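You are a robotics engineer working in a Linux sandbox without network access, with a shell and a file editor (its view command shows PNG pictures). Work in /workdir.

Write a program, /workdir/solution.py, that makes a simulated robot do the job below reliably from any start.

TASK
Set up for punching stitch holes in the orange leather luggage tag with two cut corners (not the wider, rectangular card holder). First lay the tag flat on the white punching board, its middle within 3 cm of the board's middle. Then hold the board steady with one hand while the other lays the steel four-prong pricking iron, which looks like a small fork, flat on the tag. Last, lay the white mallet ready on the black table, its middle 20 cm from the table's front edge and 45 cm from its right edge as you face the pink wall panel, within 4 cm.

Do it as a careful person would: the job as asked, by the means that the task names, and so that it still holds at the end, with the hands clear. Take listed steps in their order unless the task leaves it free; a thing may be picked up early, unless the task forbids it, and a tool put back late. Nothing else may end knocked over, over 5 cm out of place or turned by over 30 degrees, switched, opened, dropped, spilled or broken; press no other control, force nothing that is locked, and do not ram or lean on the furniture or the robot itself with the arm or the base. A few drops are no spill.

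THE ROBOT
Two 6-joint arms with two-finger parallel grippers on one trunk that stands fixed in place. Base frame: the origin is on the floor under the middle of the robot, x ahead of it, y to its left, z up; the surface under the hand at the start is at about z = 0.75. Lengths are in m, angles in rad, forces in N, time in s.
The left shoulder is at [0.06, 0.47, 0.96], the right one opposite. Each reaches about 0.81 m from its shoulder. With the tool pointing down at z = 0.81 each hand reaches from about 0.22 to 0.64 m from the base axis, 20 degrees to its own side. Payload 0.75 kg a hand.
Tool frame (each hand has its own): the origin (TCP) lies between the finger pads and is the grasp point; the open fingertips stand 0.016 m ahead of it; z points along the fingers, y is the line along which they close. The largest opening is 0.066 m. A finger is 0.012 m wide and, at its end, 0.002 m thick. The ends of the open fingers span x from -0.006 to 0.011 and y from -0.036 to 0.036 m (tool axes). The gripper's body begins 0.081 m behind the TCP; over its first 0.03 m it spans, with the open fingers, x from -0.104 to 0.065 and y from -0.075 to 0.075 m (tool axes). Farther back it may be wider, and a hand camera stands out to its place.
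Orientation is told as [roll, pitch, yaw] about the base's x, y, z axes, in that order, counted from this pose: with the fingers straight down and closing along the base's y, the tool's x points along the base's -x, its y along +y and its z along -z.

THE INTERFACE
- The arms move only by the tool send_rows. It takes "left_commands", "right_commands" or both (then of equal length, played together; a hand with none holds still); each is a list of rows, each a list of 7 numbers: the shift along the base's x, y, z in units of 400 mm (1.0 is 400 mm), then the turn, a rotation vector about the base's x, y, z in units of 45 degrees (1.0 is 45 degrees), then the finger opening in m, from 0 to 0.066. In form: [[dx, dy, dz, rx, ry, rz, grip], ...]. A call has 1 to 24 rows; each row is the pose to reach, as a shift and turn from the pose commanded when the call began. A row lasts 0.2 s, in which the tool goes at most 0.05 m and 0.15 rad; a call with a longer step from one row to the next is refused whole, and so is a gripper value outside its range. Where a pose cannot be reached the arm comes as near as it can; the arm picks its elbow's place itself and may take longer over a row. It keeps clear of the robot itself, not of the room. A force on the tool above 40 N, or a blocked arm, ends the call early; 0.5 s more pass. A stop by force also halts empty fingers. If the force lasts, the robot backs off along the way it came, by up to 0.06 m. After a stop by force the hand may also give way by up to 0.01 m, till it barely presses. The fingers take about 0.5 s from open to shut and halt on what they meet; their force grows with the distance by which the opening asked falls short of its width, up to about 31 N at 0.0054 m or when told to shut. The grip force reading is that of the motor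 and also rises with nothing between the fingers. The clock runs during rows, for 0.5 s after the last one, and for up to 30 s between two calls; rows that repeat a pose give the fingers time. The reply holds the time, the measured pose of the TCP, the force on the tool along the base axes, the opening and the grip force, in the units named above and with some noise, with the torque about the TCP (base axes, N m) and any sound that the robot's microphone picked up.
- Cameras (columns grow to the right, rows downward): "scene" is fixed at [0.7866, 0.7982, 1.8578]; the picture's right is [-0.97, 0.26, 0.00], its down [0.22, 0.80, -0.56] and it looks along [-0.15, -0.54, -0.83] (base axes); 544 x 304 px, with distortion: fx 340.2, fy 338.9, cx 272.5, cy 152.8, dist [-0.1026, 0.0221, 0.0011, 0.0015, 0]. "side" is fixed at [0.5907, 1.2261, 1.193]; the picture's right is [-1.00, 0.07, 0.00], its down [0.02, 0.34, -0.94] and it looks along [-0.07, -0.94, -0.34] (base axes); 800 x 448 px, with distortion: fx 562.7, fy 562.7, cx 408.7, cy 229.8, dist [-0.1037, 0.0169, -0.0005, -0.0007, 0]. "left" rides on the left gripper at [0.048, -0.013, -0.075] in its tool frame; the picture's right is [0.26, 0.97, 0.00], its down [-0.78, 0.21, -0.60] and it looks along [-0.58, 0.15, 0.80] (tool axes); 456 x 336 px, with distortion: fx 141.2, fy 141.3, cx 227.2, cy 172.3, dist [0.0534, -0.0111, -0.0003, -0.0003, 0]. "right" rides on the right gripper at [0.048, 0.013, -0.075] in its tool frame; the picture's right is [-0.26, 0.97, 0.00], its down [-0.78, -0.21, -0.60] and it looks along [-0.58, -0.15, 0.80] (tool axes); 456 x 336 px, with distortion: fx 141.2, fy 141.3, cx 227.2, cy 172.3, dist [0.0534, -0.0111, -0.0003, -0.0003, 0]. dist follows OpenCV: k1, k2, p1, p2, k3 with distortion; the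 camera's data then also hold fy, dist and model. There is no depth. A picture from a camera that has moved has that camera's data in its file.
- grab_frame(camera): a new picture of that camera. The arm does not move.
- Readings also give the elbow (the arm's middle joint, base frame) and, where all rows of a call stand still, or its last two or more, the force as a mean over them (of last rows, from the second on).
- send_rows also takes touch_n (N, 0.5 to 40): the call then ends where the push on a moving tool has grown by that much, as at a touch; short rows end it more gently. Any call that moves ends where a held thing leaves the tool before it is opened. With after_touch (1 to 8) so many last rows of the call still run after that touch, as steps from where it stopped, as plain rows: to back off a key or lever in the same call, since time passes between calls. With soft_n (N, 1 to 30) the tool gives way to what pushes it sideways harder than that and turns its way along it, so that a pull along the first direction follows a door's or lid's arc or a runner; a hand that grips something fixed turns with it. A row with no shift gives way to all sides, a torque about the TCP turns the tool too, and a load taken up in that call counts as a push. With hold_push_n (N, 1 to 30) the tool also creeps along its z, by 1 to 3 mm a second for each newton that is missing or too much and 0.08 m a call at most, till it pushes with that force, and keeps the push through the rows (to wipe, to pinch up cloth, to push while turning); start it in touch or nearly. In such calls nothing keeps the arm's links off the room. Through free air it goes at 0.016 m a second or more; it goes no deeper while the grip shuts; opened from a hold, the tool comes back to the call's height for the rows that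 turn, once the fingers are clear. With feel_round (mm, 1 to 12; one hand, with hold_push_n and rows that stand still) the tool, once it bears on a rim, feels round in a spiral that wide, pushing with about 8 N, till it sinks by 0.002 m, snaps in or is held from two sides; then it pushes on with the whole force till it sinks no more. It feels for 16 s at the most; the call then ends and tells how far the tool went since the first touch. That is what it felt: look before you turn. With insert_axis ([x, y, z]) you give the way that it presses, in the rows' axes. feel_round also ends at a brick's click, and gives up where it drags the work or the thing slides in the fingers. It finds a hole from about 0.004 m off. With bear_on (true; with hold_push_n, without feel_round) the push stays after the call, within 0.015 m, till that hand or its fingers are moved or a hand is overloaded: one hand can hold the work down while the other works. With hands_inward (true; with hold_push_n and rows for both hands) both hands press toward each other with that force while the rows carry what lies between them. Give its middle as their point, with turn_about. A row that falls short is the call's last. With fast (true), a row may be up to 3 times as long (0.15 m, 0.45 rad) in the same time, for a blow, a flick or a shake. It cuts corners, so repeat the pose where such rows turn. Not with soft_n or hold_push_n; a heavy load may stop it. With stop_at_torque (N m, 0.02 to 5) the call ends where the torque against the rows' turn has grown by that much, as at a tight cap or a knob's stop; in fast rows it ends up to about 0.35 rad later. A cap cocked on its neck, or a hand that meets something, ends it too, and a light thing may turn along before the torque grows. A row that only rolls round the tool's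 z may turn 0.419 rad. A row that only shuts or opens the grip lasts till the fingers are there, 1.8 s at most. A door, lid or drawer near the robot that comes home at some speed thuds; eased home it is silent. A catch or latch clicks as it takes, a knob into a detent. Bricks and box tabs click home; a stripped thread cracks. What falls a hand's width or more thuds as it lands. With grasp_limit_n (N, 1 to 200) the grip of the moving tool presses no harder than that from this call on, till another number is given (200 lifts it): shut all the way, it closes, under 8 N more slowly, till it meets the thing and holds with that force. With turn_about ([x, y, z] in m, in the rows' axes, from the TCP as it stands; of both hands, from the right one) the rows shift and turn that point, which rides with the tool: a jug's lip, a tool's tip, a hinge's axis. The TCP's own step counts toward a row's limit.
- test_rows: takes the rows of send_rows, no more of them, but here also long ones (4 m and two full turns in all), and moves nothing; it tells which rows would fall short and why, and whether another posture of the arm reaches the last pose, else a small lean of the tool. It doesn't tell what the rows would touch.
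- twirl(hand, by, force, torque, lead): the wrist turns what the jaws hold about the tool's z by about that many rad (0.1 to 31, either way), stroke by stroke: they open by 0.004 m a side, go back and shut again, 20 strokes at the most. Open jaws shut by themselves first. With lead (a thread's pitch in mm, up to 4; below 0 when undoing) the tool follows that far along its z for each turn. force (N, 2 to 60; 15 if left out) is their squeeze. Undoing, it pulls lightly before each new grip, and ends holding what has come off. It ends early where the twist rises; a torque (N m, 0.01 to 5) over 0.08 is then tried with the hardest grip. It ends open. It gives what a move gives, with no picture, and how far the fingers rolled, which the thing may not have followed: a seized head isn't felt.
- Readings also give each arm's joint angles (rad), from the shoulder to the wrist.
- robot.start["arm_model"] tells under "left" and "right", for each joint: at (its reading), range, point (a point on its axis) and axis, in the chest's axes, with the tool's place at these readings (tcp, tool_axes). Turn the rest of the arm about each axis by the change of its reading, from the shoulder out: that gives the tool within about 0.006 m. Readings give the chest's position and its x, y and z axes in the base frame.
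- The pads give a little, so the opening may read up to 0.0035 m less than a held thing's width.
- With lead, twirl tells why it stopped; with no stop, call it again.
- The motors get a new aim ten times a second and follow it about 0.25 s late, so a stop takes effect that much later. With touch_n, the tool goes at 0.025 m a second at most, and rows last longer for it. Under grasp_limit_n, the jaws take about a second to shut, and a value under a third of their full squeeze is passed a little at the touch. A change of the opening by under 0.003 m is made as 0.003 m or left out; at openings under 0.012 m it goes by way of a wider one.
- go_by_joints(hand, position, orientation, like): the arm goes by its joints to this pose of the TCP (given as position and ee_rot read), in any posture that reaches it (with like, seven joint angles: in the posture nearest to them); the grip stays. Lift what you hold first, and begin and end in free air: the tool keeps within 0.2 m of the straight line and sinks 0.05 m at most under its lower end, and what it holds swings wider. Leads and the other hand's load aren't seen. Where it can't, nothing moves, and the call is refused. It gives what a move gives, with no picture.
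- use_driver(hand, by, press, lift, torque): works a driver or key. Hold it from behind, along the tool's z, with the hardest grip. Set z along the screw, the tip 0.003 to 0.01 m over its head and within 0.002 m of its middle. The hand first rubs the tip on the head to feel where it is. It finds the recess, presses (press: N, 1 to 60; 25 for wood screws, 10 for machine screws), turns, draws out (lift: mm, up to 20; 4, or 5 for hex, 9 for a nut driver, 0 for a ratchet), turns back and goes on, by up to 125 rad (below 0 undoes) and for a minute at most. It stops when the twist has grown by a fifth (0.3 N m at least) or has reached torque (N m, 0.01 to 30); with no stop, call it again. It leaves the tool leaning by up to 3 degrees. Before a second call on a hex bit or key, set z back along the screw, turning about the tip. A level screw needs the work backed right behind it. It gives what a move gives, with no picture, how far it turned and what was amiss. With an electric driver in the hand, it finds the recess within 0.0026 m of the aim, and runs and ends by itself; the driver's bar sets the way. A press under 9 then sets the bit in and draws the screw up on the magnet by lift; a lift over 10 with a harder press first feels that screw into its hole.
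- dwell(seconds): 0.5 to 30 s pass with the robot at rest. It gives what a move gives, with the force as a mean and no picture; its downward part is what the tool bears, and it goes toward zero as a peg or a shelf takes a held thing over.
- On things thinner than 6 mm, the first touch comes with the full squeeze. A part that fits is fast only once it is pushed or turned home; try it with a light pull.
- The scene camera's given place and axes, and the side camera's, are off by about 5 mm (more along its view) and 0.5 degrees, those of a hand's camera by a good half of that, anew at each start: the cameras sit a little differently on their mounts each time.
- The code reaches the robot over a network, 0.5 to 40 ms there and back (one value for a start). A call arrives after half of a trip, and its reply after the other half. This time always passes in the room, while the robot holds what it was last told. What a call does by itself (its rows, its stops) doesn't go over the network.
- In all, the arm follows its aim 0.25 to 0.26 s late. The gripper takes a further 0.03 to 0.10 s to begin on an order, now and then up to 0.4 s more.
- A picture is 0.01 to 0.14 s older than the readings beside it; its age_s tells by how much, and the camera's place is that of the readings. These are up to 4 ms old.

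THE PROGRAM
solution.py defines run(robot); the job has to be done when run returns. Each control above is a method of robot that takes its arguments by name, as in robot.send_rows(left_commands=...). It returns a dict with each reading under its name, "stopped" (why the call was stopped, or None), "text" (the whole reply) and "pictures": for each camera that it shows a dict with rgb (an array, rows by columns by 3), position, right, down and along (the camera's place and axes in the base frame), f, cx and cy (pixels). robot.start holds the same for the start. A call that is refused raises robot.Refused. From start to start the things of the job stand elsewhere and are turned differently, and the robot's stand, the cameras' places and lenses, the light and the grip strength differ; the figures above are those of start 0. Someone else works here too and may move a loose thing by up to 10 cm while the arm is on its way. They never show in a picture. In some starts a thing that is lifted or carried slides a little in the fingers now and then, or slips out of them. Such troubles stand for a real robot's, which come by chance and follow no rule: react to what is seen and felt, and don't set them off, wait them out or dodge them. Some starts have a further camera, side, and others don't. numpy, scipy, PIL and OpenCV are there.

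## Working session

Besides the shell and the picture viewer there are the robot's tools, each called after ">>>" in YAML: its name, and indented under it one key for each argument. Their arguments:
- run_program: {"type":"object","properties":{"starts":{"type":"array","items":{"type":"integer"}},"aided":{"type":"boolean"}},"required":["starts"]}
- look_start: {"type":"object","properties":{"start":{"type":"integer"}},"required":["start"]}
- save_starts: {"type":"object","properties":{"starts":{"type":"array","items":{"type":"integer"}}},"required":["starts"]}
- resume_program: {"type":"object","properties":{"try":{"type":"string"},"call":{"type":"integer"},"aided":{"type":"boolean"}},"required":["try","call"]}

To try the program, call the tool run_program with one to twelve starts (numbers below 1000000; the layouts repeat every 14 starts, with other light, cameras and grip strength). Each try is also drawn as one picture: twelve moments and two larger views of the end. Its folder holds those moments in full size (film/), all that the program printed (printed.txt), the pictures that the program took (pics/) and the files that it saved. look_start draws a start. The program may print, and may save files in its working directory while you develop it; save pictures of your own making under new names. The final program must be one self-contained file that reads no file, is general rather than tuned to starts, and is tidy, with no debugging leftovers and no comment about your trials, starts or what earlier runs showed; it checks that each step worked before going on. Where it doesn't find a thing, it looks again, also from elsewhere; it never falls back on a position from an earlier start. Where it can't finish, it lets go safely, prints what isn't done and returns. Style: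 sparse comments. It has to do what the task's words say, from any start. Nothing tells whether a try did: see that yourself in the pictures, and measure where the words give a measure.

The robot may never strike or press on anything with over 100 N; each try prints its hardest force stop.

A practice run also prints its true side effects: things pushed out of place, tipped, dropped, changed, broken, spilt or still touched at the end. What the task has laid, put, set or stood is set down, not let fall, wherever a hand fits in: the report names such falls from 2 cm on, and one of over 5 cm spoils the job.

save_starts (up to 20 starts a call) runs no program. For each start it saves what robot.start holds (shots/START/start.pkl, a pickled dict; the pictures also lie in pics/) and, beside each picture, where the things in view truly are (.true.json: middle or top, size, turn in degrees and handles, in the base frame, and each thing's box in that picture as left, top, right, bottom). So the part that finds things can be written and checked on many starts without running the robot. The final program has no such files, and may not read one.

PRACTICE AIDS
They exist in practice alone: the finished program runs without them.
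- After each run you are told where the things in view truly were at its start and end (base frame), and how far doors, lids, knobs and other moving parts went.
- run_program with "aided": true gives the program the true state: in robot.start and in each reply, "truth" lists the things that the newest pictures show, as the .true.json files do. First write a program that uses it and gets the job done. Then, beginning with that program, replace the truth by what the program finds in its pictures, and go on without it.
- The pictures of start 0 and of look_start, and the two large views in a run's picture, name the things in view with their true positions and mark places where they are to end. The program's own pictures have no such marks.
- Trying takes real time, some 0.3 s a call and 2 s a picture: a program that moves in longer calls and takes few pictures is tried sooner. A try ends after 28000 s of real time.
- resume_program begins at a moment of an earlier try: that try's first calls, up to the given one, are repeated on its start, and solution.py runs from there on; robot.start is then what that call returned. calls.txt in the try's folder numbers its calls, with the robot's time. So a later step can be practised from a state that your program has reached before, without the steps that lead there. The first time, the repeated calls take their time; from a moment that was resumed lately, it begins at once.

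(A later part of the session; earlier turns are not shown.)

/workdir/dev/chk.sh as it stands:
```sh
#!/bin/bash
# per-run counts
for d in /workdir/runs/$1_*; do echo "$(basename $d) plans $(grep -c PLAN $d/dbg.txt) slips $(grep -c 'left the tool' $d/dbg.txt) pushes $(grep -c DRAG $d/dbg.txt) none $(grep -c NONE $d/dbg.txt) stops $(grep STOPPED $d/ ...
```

```bash
cd /workdir; dev/chk.sh 017; grep -hE 'seen again|misfits|ALARM| table ' runs/017_*/dbg.txt | sed 's/np.int64//g' | cut -c1-190; grep -h "has_moved tag" runs/017_*/dbg.txt | cut -c1-70 | tr '\n' ';'
```

```text
017_start21 plans 7 slips 1 pushes 0 none 0 stops 0 pinches 6 lifts 6 
017_start41 plans 3 slips 0 pushes 1 none 1 stops 0 pinches 3 lifts 3 
017_start62 plans 5 slips 0 pushes 0 none 2 stops 0 pinches 5 lifts 4 
017_start66 plans 5 slips 0 pushes 0 none 1 stops 0 pinches 4 lifts 4 
017_start71 plans 5 slips 1 pushes 0 none 0 stops 0 pinches 5 lifts 5 
017_start75 plans 4 slips 0 pushes 0 none 0 stops 0 pinches 4 lifts 4 
 33  51.9 seen again [-0.     0.001 -0.   ]
 34  51.9 misfits [0.201 0.074 0.186 0.134 0.31  0.157 0.114 0.116 0.279 0.216 0.295 0.16  0.255] ['right', 'right', 'right', 'scene'] [0.487 0.03  0.091]
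 34  51.9 table [0.702 0.015 0.   ] [(43), (4), (44), (15)]
 38  66.1 seen again [0.001 0.    0.005]
 39  66.1 misfits [0.099 0.123 0.109 0.179 0.092 0.198 0.414 0.238 0.12  0.229 0.13  0.104 0.134 0.221] ['right', 'right', 'scene', 'scene'] [0.277 0.036 1.708]
 39  66.1 table [0.562 0.011 0.   ] [(0), (40), (41), (30)]
 34  60.1 seen again [ 0.001 -0.001 -0.001]
 35  60.1 misfits [0.104 0.132 0.154 0.144 0.316 0.175 0.096 0.117 0.243 0.138 0.185 0.172 0.148 0.127] ['right', 'right', 'scene', 'scene'] [0.422 0.006 3.07 ]
 35  60.1 table [0.607 0.006 0.   ] [(44), (13), (43), (35)]
168 262.3 ALARM mallet
 34  55.6 seen again [ 0.001 -0.001 -3.139]
 35  55.6 misfits [0.131 0.221 0.251 0.153 0.19  0.226 0.081 0.118 0.275 0.106 0.338 0.204 0.151] ['right', 'right', 'right', 'scene'] [ 0.337 -0.031  3.088]
 35  55.6 table [ 0.617 -0.036  0.   ] [(44), (7), (36), (27)]
 34  58.9 seen again [0.001 0.001 0.002]
 35  58.9 misfits [0.099 0.141 0.147 0.071 0.286 0.23  0.101 0.092 0.253 0.129 0.201 0.211 0.092 0.097] ['right', 'right', 'scene', 'scene'] [0.413 0.007 3.049]
 35  58.9 table [0.608 0.002 0.   ] [(49), (40), (43), (38)]
 34  55.5 seen again [ 0.002  0.001 -0.001]
 35  55.5 misfits [0.099 0.184 0.124 0.224 0.227 0.196 0.116 0.133 0.309 0.117 0.16  0.135 0.138 0.156] ['right', 'right', 'scene', 'scene'] [ 0.347 -0.041 -0.001]
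 35  55.5 table [ 0.657 -0.041  0.   ] [(48), (45), (43), (40)]
129 201.2 has_moved tag right [ 0.002 -0.003  6.282];140 213.5 has_moved tag right [ 0.004 -0.001  6.271]; 95 154.7 has_moved tag right [-0.003  0.002  0.002];105 166.8 has_moved tag right [-0.001  0.003  0.032]; 92 156.0 has_moved tag right [ 0.001 -0.001  6.289];102 167.5 has_moved tag None None; 91 161.8 has_moved tag right [-0.001 -0.     6.278];102 173.9 has_moved tag right [0.    0.    6.292]; 93 156.5 has_moved tag right [0.    0.003 6.289];104 169.6 has_moved tag right [0.003 0.003 6.303]; 74 125.7 has_moved tag right [-0.001  0.003  6.282]; 84 137.2 has_moved tag right [0.001 0.003 6.273];
```

```bash
cd /workdir && cat dev/build.sh && ls dev && wc -l dev/p1.py dev/p2.py dev/p3.py dev/p4.py && dev/build.sh final && wc solution.py && python3 -m py_compile solution.py && grep -n "dbg" solution.py
```

```text
#!/bin/bash
# build.sh        -> solution.py with recorder;  build.sh final -> clean solution.py
cd /workdir
if [ "$1" = final ]; then cat dev/p1.py dev/p2.py dev/p3.py dev/p4.py | grep -vE '^\s*dbg(_[a-z]+)?\(' > solution.py
else cat dev/p1.py dev/p2.py dev/p3.py dev/p4.py $1 dev/rec.py > solution.py; fi
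python3 -m py_compile solution.py && rm -rf __pycache__
base.py
build.sh
cal1.pkl
cal1.py
cal2.py
cal3.py
chk.sh
e1.py
e2.py
e3.py
e4.py
e5.py
e6.py
e7.py
ed.py
fr.py
fr2.py
fr3.py
fr4.py
geo.py
kin.py
ld.py
lg.sh
mkstate.py
mont.py
p1.py
p2.py
p3.py
p4.py
rec.py
state.py
t1.py
t2.py
t3.py
t4.py
t5.py
t6.py
t7.py
tj.py
tp.py
tt.py
tv.py
x1.py
x2.py
x3.py
x4.py
x5.py
x6.py
x7.py
  559 dev/p1.py
  164 dev/p2.py
  311 dev/p3.py
  434 dev/p4.py
 1468 total
 1440  8440 72440 solution.py
```

```bash
cd /workdir && sed -n 1,480p solution.py
```

```text
"""Set up a leather tag, a pricking iron and a mallet for punching stitch holes."""
from collections import namedtuple

import cv2
import numpy as np
from scipy.ndimage import gaussian_filter, map_coordinates
from scipy.optimize import linprog
from scipy.spatial.distance import cdist
from scipy.spatial.transform import Rotation

TABLE_Z = 0.75
OPEN = 0.066
TIP = 0.016                                     # from the grasp point to the fingertips
HOVER = 0.07                                    # above a thing, to look at it
LIFT = 0.016                                    # above the ground, to carry it
RELAY_COST = 1.2
DRAG_COST = 2.0
UP = np.array([0.0, 0.0, 1.0])
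TOOL_DOWN = np.diag([-1.0, 1.0, -1.0])
SHELF_LOW = np.array([-0.30, -0.60, 0.778])     # the plate that carries the arms
SHELF_HIGH = np.array([0.18, 0.60, 0.836])


class Trouble(Exception):
    """A step cannot be finished."""


# ---------------------------------------------------------------- geometry

def rot(axis, angle):
    """Rotation matrices about the x, y or z axis (0, 1, 2); angle may be an array."""
    m = np.zeros(np.shape(angle) + (3, 3))
    i, j = (axis + 1) % 3, (axis + 2) % 3
    m[..., axis, axis] = 1
    m[..., i, i] = m[..., j, j] = np.cos(angle)
    m[..., j, i] = np.sin(angle)
    m[..., i, j] = -m[..., j, i]
    return m


def rot_vec(v):
    return cv2.Rodrigues(np.asarray(v, float))[0]


def wrap(a, period=2 * np.pi):
    return (a + period / 2) % period - period / 2


def heading(a):
    return np.stack([np.cos(a), np.sin(a)], -1)


def turn(points, a):
    return np.asarray(points) @ rot(2, a)[:2, :2].T


def to_world(place, points):
    """Points of a thing in the base frame; with several places, one set of points for each."""
    return np.asarray(points) @ np.swapaxes(rot(2, place[..., 2])[..., :2, :2], -1, -2) + place[..., None, :2]


def to_local(place, points):
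    return turn(np.asarray(points) - place[:2], -place[2])


def at_height(points, z):
    return np.concatenate([points, np.broadcast_to(z, points.shape[:-1])[..., None]], -1)


def norm(v):
    return np.linalg.norm(v, axis=-1)


def box_distance(offsets, half_size):
    d = np.abs(offsets) - half_size
    return norm(np.maximum(d, 0)) + np.minimum(d.max(-1), 0)


def combinations(*values):
    return np.stack(np.meshgrid(*values, indexing="ij"), -1).reshape(-1, len(values))


def tool_axes(pose):
    """A pose is x, y, z, roll, pitch and yaw of the grasp point."""
    return rot(2, pose[..., 5]) @ rot(1, pose[..., 4]) @ rot(0, pose[..., 3]) @ TOOL_DOWN


class Chain:
    """One arm as waist, shoulder, elbow and a three-joint wrist."""

    def __init__(self, model, chest):
        points = np.array(model["point"])
        self.shoulder = points[1] + chest
        self.upper = np.linalg.norm(points[3] - points[1])
        self.fore = np.linalg.norm(points[5] - points[3])
        self.hand = np.linalg.norm(np.array(model["tcp"]) - points[5])

    def joints(self, position, axes):
        w = position - self.hand * axes[..., 2] - self.shoulder
        a, b = self.upper, self.fore
        elbow = np.arccos(np.clip((norm(w) ** 2 - a * a - b * b) / (2 * a * b), -1, 1))
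        lift = np.arctan2(norm(w[..., :2]), w[..., 2]) - np.arctan2(b * np.sin(elbow), a + b * np.cos(elbow))
        waist = np.arctan2(w[..., 1], w[..., 0])
        m = rot(1, -lift - elbow) @ rot(2, -waist) @ axes
        return np.stack([waist, lift, elbow, np.arctan2(m[..., 1, 2], m[..., 0, 2]),
                         np.arccos(np.clip(m[..., 2, 2], -1, 1)), np.arctan2(m[..., 2, 1], -m[..., 2, 0])], -1)

    def joints_at(self, pose):
        return self.joints(pose[..., :3], tool_axes(pose))

    def forward(self, q):
        """Tool position and axes, then each joint's axis and a point on it."""
        upper = rot(2, q[..., 0]) @ rot(1, q[..., 1])
        fore = upper @ rot(1, q[..., 2])
        rolled = fore @ rot(2, q[..., 3])
        axes = rolled @ rot(1, q[..., 4]) @ rot(2, q[..., 5])
        elbow = self.shoulder + self.upper * upper[..., 2]
        wrist = elbow + self.fore * fore[..., 2]
        return (wrist + self.hand * axes[..., 2], axes,
                [UP, upper[..., 1], upper[..., 1], fore[..., 2], rolled[..., 1], axes[..., 2]],
                [self.shoulder, self.shoulder, elbow, wrist, wrist, wrist])

    def pose(self, q):
        position, axes = self.forward(q)[:2]
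        return np.concatenate([position, Rotation.from_matrix(axes @ TOOL_DOWN).as_euler("xyz")], -1)


# ---------------------------------------------------------------- things

class Shape:
    """A thing's outline, symmetric about its x axis; sizes are given in mm.

    A place is the x, y and yaw of its middle. Boxes (x, half length, half width) cover it as an obstacle.
    It is pinched across its x axis, at one of the offsets, the first of which is its point of balance.
    """

    def __init__(self, name, half, top, rim, step, channel, period=np.pi,
                 boxes=(), offsets=(), width=(0, 0), opening=0, squeeze=0):
        half = np.array(half, float) / 1000
        self.name, self.channel, self.period, self.squeeze = name, channel, period, squeeze
        self.top, self.rim, self.opening = top / 1000, rim / 1000, opening / 1000
        self.offsets, self.width = np.array(offsets) / 1000, np.array(width) / 1000
        self.corners = np.vstack([half, half[::-1] * [1, -1]])
        self.half_size = np.abs(half).max(0)
        self.boxes = np.array(boxes) / 1000 if boxes else np.array([[0, *self.half_size]])
        points, normals = [], []
        for a, b in zip(self.corners, np.roll(self.corners, -1, 0)):
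            length = norm(b - a)
            n = int(round(1000 * length / step))
            for i in range(n):
                points.append(a + (b - a) * (i + 0.5) / n)
                normals.append(np.array([b[1] - a[1], a[0] - b[0]]) / length)
        self.points, self.normals = np.array(points), np.array(normals)
        self.thirds = np.array_split(np.argsort(self.points[:, 0]), 3)

    def outline(self, place, plane):
        """Points of the room along the rim. A plane is the underside's height at the middle, and its slope."""
        points = turn(self.points, place[2])
        points -= 0.47 * np.outer(points @ plane[1:], plane[1:])
        return at_height(points + place[:2], plane[0] + points @ plane[1:] + self.rim)

    def distance(self, place, points):
        """How far points of the plane lie outside the thing."""
        local = to_local(place, points)
        return np.min([box_distance(local - [x, 0], half) for x, *half in self.boxes], 0)


TABLE = Shape("table", [(440, 610), (-440, 610)], 0, 0, 20, "dark")
BOARD = Shape("board", [(100, 75), (-100, 75)], 11.5, 11, 12, "white")
TAG = Shape("tag", [(47.5, 10), (32.5, 25), (-47.5, 25)], 2.8, 2.5, 6, "orange",
            offsets=(0, -10, 10, -22, 22), width=(44, 54), opening=66, squeeze=20)
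IRON = Shape("pricking iron", [(52.5, 3.7), (-20, 3.7), (-29, 7), (-51, 7)], 5, 3.5, 4.5, "white",
             offsets=(0, -9, 9, -18, 18, -28, 28), width=(3, 16), opening=26, squeeze=25)
MALLET = Shape("mallet", [(72, 4), (60, 5.2), (30, 5.6), (20, 4.6), (-20, 6.2), (-55, 4.4), (-55, 25), (-72.5, 25)],
               17, 7.5, 7, "white", 2 * np.pi, boxes=[(8, 64, 6), (-64, 9, 25.5)],
               offsets=(-27, -35, -18, -6, 12), width=(5, 15), opening=32, squeeze=30)


# ---------------------------------------------------------------- seeing

class Camera:
    """A camera and the estimated errors of its mount and of the arm that carries it."""

    def __init__(self, name, picture, chain=None, position=np.zeros(3), axes=np.eye(3)):
        self.name, self.chain = name, chain
        self.mount = axes.T @ (np.array(picture["position"]) - position)
        self.mount_axes = axes.T @ picture_axes(picture)
        if chain:
            self.sigma = np.r_[np.radians([1.2, 1.2, 1.5, 3, 1.5, 3]), [0.003] * 3, [0.005] * 3, 0.7]
        else:
            self.sigma = np.r_[[1e-6] * 6, [0.006] * 3, [0.009] * 3, 0.5]
        self.error = np.zeros(13)       # joint offsets, mount shift, mount turn, edge bias in pixels
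        self.fits = 0


def picture_axes(picture):
    u, _, vt = np.linalg.svd(np.array([picture["right"], picture["down"], picture["along"]], float).T)
    return u @ vt


class View:
    """One picture, with the pose of its camera as corrected so far."""

    PLAY = np.radians([0.15, 0.2, 0.25, 0.5, 0.4, 0.5])     # joint error from one posture to the next

    def __init__(self, camera, picture, gap=OPEN):
        self.camera, self.gap = camera, gap
        self.focal = np.array([picture["f"], picture.get("fy", picture["f"])])
        self.centre = np.array([picture["cx"], picture["cy"]])
        self.dist = np.array(picture.get("dist", np.zeros(5)), float)
        rgb = cv2.GaussianBlur(np.asarray(picture["rgb"], np.float32), (0, 0), 0.5)
        self.channels = {"white": rgb.min(-1), "orange": rgb[..., 0] - rgb[..., 2], "dark": -rgb.max(-1)}
        self.size = np.array(rgb.shape[1::-1])
        self.play = np.zeros(6)
        self.free = np.ones(rgb.shape[:2], np.uint8)
        if camera.chain:
            axes = picture_axes(picture) @ camera.mount_axes.T
            self.q = camera.chain.joints(np.array(picture["position"]) - axes @ camera.mount, axes)
            self.mask_fingers()
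        self.update()

    def mask_fingers(self):
        outline = np.array([(-0.007, -0.001, 0.017), (0.009, -0.001, 0.017), (0.009, 0.004, 0.017),
                            (-0.007, 0.004, 0.017), (-0.018, -0.001, -0.050), (0.018, -0.001, -0.050),
                            (0.019, 0.040, -0.045), (0.019, 0.045, -0.065), (-0.020, 0.045, -0.075),
                            (-0.018, -0.001, -0.080)])
        self.position, self.axes = self.camera.mount, self.camera.mount_axes
        for side in (-1, 1):
            pixels = self.project((outline + [0, self.gap / 2, 0]) * [1, side, 1])[0]
            cv2.fillConvexPoly(self.free, cv2.convexHull(pixels.astype(np.int32)), 0)
        self.free = cv2.erode(self.free, np.ones((5, 5), np.uint8))
        self.free[-40:] = 0

    def hide(self, centres, radii):
        """Mask what lies behind spheres."""
        pixels, ahead = self.project(centres)
        sizes = self.focal[0] * radii[ahead] / ((centres[ahead] - self.position) @ self.axes[:, 2])
        for pixel, size in zip(pixels[ahead].astype(int).tolist(), np.clip(sizes, 0, 500)):
            cv2.circle(self.free, pixel, int(size) + 1, 0, -1)

    def mark_board(self, outline):
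        """Mark where the bare board shows, on which light things have only faint edges."""
        white = self.channels["white"]
        pixels, ahead = self.project(outline)
        pale = np.zeros_like(self.free)
        if ahead.any():
            cv2.fillConvexPoly(pale, cv2.convexHull(pixels[ahead].astype(np.int32)), 1)
        if (pale & self.free).any():
            level = np.percentile(white[pale & self.free > 0], 80)
            pale = cv2.dilate(pale, np.ones((11, 11), np.uint8)) & (white > 0.4 * level)
        pale = cv2.erode(pale & self.free, np.ones((7, 7), np.uint8))
        self.channels["pale"] = pale.astype(np.float32)
        self.noise = np.median(np.abs(white[2:] - white[:-2])[pale[2:] > 0]) if pale[2:].any() else 0.0

    def update(self):
        camera = self.camera
        tool, axes = np.zeros(3), np.eye(3)
        if camera.chain:
            tool, axes, self.joint_axes, self.joint_points = camera.chain.forward(
                self.q + camera.error[:6] + self.play)
        self.tool, self.tool_axes = tool, axes
        self.position = tool + axes @ (camera.mount + camera.error[6:9])
        self.axes = axes @ rot_vec(camera.error[9:12]) @ camera.mount_axes

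    def project(self, points):
        local = (points - self.position) @ self.axes
        depth = np.maximum(local[..., 2], 1e-4)
        x, y = local[..., 0] / depth, local[..., 1] / depth
        r2 = x * x + y * y
        ahead = r2 < (4.0 if self.camera.chain else 1.5)
        r2 = np.minimum(r2, 4.0)
        k1, k2, p1, p2, k3 = self.dist
        gain = 1 + r2 * (k1 + r2 * (k2 + r2 * k3))
        x, y = np.clip(x, -20, 20), np.clip(y, -20, 20)
        bent = np.stack([x * gain + 2 * p1 * x * y + p2 * (r2 + 2 * x * x),
                         y * gain + p1 * (r2 + 2 * y * y) + 2 * p2 * x * y], -1)
        return bent * self.focal + self.centre, ahead

    def sample(self, channel, points):
        """The channel's values at points of the room, and which of those are in sight."""
        pixels, seen = self.project(points)
        seen &= ((pixels > 1) & (pixels < self.size - 2)).all(-1)
        pixels = np.clip(pixels, 0, self.size - 1)
        seen &= self.free[pixels[..., 1].astype(int), pixels[..., 0].astype(int)] > 0
        for z in (SHELF_LOW[2], SHELF_HIGH[2]):
            share = (z - points[..., 2:]) / (self.position[2] - points[..., 2:])
            cross = points[..., :2] + share * (self.position[:2] - points[..., :2])
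            seen &= ~((cross > SHELF_LOW[:2]) & (cross < SHELF_HIGH[:2] + 0.004)).all(-1)
        return map_coordinates(self.channels[channel], [pixels[..., 1], pixels[..., 0]], order=1), seen

    def pixel_size(self, points, normals):
        """Metres along each normal that shift an edge by one pixel."""
        here = self.project(points)[0]
        across = self.project(points + 0.001 * at_height(normals, 0.0))[0] - here
        along = self.project(points + 0.001 * at_height(turn(normals, np.pi / 2), 0.0))[0] - here
        area = np.abs(across[:, 0] * along[:, 1] - across[:, 1] * along[:, 0])
        return np.clip(0.001 * np.linalg.norm(along, axis=1) / (area + 1e-9), 1e-4, 0.03)


class Sighting:
    """The edge points of one thing in one view."""

    def __init__(self, scene, view, shape, place, plane):
        self.scene, self.view, self.shape, self.plane = scene, view, shape, plane
        self.place = np.array(place, float)

    def find_edges(self, reach):
        view, shape = self.view, self.shape
        normals = turn(shape.normals, self.place[2])
        points = shape.outline(self.place, self.plane)
        scale = view.pixel_size(points, normals)
        steps = np.arange(-reach - 1, reach + 1.01, 0.5)
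        lines = points[:, None] + at_height(normals * scale[:, None], 0.0)[:, None] * steps[:, None]
        values, seen = view.sample(shape.channel, lines)
        seen = seen[:, np.abs(steps) <= 2.5].all(1)
        drop = values[:, :-4] - values[:, 4:]
        if shape in (IRON, MALLET):
            pale = view.sample("pale", lines[:, 2:-2])[0] > 0.5
            drop[pale] = 3 * np.maximum(np.abs(drop[pale]) - 2 * view.noise, 0)
        steps = steps[2:-2]
        best = np.argmax(drop * (1 - 0.3 * np.abs(steps) / reach), 1)
        peak = drop[np.arange(len(best)), best]
        weight = np.maximum(drop - 0.6 * peak[:, None], 0) * (np.abs(steps - steps[best][:, None]) <= 1.5)
        shift = weight @ steps / (weight.sum(1) + 1e-9)
        keep = seen & (peak > max(12.0, 0.2 * np.percentile(peak[seen], 75) if seen.any() else 0))
        self.in_sight = seen
        self.index, self.scale, self.contrast = np.flatnonzero(keep), scale[keep], peak[keep]
        edge = (points + at_height(normals * (scale * shift)[:, None], 0.0))[keep]
        self.rays = (edge - view.position) @ view.axes
        # Where a side face shows, the edge lies somewhere between the face's top and foot.
        sight = view.position - edge
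        slant = np.maximum((sight[:, :2] * normals[keep]).sum(1), 0) / (sight[:, 2] + shape.rim)
        face = shape.rim * (slant > 0) if shape is BOARD else np.zeros(len(edge))
        self.height = edge[:, 2] - 0.4 * face
        self.sigma = np.sqrt((0.6 * self.scale) ** 2 + (0.6 * face * slant) ** 2 + 0.0005 ** 2)

    def residuals(self, place):
        """Misfits across the outline, with their slopes by the thing's place and by the camera's errors."""
        view, shape = self.view, self.shape
        rays = self.rays @ view.axes.T
        hit = view.position + rays * ((self.height - view.position[2]) / rays[:, 2])[:, None]
        normals = turn(shape.normals[self.index], place[2])
        misfit = ((hit - shape.outline(place, self.plane)[self.index])[:, :2] * normals).sum(1)
        arm = hit[:, :2] - place[:2]
        by_place = -np.c_[normals, arm[:, 0] * normals[:, 1] - arm[:, 1] * normals[:, 0]]
        slope = np.c_[normals, -(rays[:, :2] * normals).sum(1) / rays[:, 2]]
        by_camera = np.zeros((len(hit), 13))
        if view.camera.chain:
            by_camera[:, :6] = (np.cross(view.joint_axes, hit[:, None] - np.array(view.joint_points)) * slope[:, None]).sum(-1)
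        by_camera[:, 6:9] = slope @ view.tool_axes
        by_camera[:, 9:12] = np.cross(hit - view.position, slope) @ view.tool_axes
        if shape is BOARD:
            by_camera[:, 12] = -self.scale
            misfit = misfit - view.camera.error[12] * self.scale
        return misfit / self.sigma, by_place / self.sigma[:, None], by_camera / self.sigma[:, None]

    def refine(self):
        """Fit the outline to the edges, letting the camera's pose give a little; tells whether they bear it out."""
        view = self.view
        rough = self.shape is BOARD and view.camera.chain and view.camera.fits < 3
        give = np.r_[0.05, 0.05, 0.3, view.camera.sigma[:6] if rough else [1e-4] * 6]
        saved = view.play.copy()
        fitting = np.zeros(len(self.shape.points))
        for reach in (7, 4, 3) if rough else (6, 4, 2) if self.plane[1:].any() else (4, 2):
            self.find_edges(reach)
            if len(self.index) < 8:
                break
            for _ in range(3):
                r, by_place, by_camera = self.residuals(self.place)
                jac = np.c_[by_place, by_camera[:, :6]]
                w = 1 / (1 + (r / reach) ** 2)
                step = np.linalg.solve(jac.T * w @ jac + np.diag(give ** -2),
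                                       -jac.T @ (w * r) - np.r_[0, 0, 0, view.play - saved] / give ** 2)
                self.place += step[:3]
                view.play += step[3:]
                view.update()
        else:
            fitting[self.index] = np.abs(self.residuals(self.place)[0]) < 2.2
        view.play = saved
        view.update()
        if not fitting.any():
            return False
        self.visible, self.grain = self.in_sight.mean(), np.median(self.scale)
        self.support = fitting.sum() / self.in_sight.sum()
        self.score = fitting[self.index] @ (self.contrast / (self.contrast + 20)) / self.in_sight.sum()
        if self.shape is IRON:
            self.score *= (1 - 0.35 * self.one_sided()) * (self.grain < 0.0035 and self.stands_alone())
        return (self.support >= 0.7 and self.score > 0.5
                and all(fitting[part].sum() >= 0.5 * self.in_sight[part].sum() - 1 for part in self.shape.thirds))

    def one_sided(self):
        """The share of a slim thing with unlike ground on its two sides, as if it were the board's edge."""
        local = combinations(np.linspace(-0.5, 0.8, 10) * self.shape.half_size[0], [-0.012, -0.008, 0.008, 0.012])
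        points = to_world(self.place, local)
        heights = self.plane[0] + (points - self.place[:2]) @ self.plane[1:] + self.shape.rim
        sides = np.sort(self.view.sample("white", at_height(points, heights))[0].reshape(-1, 2, 2).min(-1))
        return np.mean(sides[:, 1] > 1.35 * sides[:, 0] + 25)

    def stands_alone(self):
        """Whether a slim thing ends where its outline does, rather than being part of a longer one."""
        end = self.shape.half_size[0]
        along = np.r_[np.linspace(-0.7, 0.7, 8) * end, end + [0.008, 0.012, 0.016], -end - [0.008, 0.012, 0.016]]
        points = to_world(self.place, combinations(along, [-0.013, 0, 0.013])).reshape(-1, 3, 2)
        if self.scene.ground(self.shape, points, 0.004).max() > TABLE_Z:
            return True
        values, seen = self.view.sample(self.shape.channel, at_height(points, self.plane[0] + self.shape.rim))
        around = np.median(values[:8, ::2])
        above = (values[:, 1] - around) * seen[:, 1]
        return max(above[8:11].min(), above[11:].min()) < 0.5 * np.percentile(above[:8], 60)


def ground_grid(centre, reach, cell):
    ticks = np.arange(-int(reach / cell), int(reach / cell) + 1) * cell
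    return np.stack(np.meshgrid(ticks, ticks, indexing="ij"), -1) + centre


def edge_field(image, blur, pale=False):
    """Complex numbers that point from high values to low ones, nearly of unit length at clear edges.

    On pale ground edges are faint and of either sign; there a second number, of twice the angle, takes over.
    """
    dx, dy = np.gradient(cv2.GaussianBlur(image, (0, 0), blur))
    slope = -dx - 1j * dy
    size = np.abs(slope) + 1e-6
    return np.stack([np.where(pale, 0, slope / (size + 8)), np.where(pale, slope ** 2 / size / (size + 3), 0)], -1)


def match_outline(field, seen, shape, cell, cells, yaws, least):
    """For each yaw and grid cell, how well the edges agree with the outline's normals."""
    parts = [(power, part.ravel().astype(np.complex64))
             for power, part in zip((1, 2), np.moveaxis(field, -1, 0) * seen) if part.any()]
    scores = np.zeros((len(yaws), len(cells)), np.float32)
    for k, yaw in enumerate(yaws):
        index = cells[:, None] + np.rint(turn(shape.points, yaw) / cell).astype(int) @ [len(seen), 1]
        normals = (turn(shape.normals, yaw) @ [1, -1j]).astype(np.complex64)
        count = np.maximum(seen.ravel()[index].sum(1), least * len(normals))
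        for power, part in parts:
            scores[k] += (part[index] @ normals ** power).real / count
    return scores


def candidates(scene, view, shape, floor, centre, radius, least):
    """Places within radius of centre where the picture's edges agree best with the outline."""
    cell = 0.004 if shape is BOARD else 0.002
    grid = ground_grid(centre, radius + norm(shape.half_size) + 3 * cell, cell)
    points = at_height(grid, floor + shape.rim)
    image, seen = view.sample(shape.channel, points)
    sight = view.position - points
    seen &= sight[..., 2] > 0.35 * norm(sight)
    likely, pale = norm(grid - centre) <= radius, False
    if shape is BOARD:
        likely &= cv2.blur(1.0 * (image > 100), (31, 31)) > 0.3
    elif shape is TAG:
        likely &= cv2.blur(1.0 * (image > 45), (15, 15)) > 0.4
    else:
        view.mark_board(BOARD.outline(scene.place[BOARD], scene.plane[BOARD]))
        pale = view.sample("pale", points)[0] > 0.5
        ridge = cv2.morphologyEx(image, cv2.MORPH_TOPHAT, np.ones((11, 11), np.uint8)) > 25
        uneven = cv2.morphologyEx(image, cv2.MORPH_GRADIENT, np.ones((5, 5), np.uint8)) > 10
        likely &= seen & (ridge | uneven & (scene.ground(shape, grid, 0.008) > TABLE_Z))
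    if shape in (BOARD, TAG):
        likely[::2] = likely[:, ::2] = False
    cells = np.flatnonzero(likely)
    if not len(cells):
        return []
    yaws = np.arange(0, np.pi if shape is BOARD else 2 * np.pi, np.radians(4))
    scores = match_outline(edge_field(image, 0.8, pale), seen, shape, cell, cells, yaws, least)
    spots = grid.reshape(-1, 2)[cells]
    found, enough = [], max(0.2, 0.55 * scores.max())
    while len(found) < 8 and scores.max() > enough:
        k, i = np.unravel_index(scores.argmax(), scores.shape)
        found.append(np.r_[spots[i], yaws[k]])
        scores[np.ix_(np.abs(wrap(yaws - yaws[k], len(yaws) * yaws[1])) < 0.4, norm(spots - spots[i]) < 0.02)] = 0
    return found


def detect(scene, view, shape, centre, radius, least):
    """Sightings of a thing of which at least that share is in sight, in each way that it may rest."""
    floor = TABLE_Z
    if radius < 0.2 and scene.ground(shape, centre, radius) > TABLE_Z:
```

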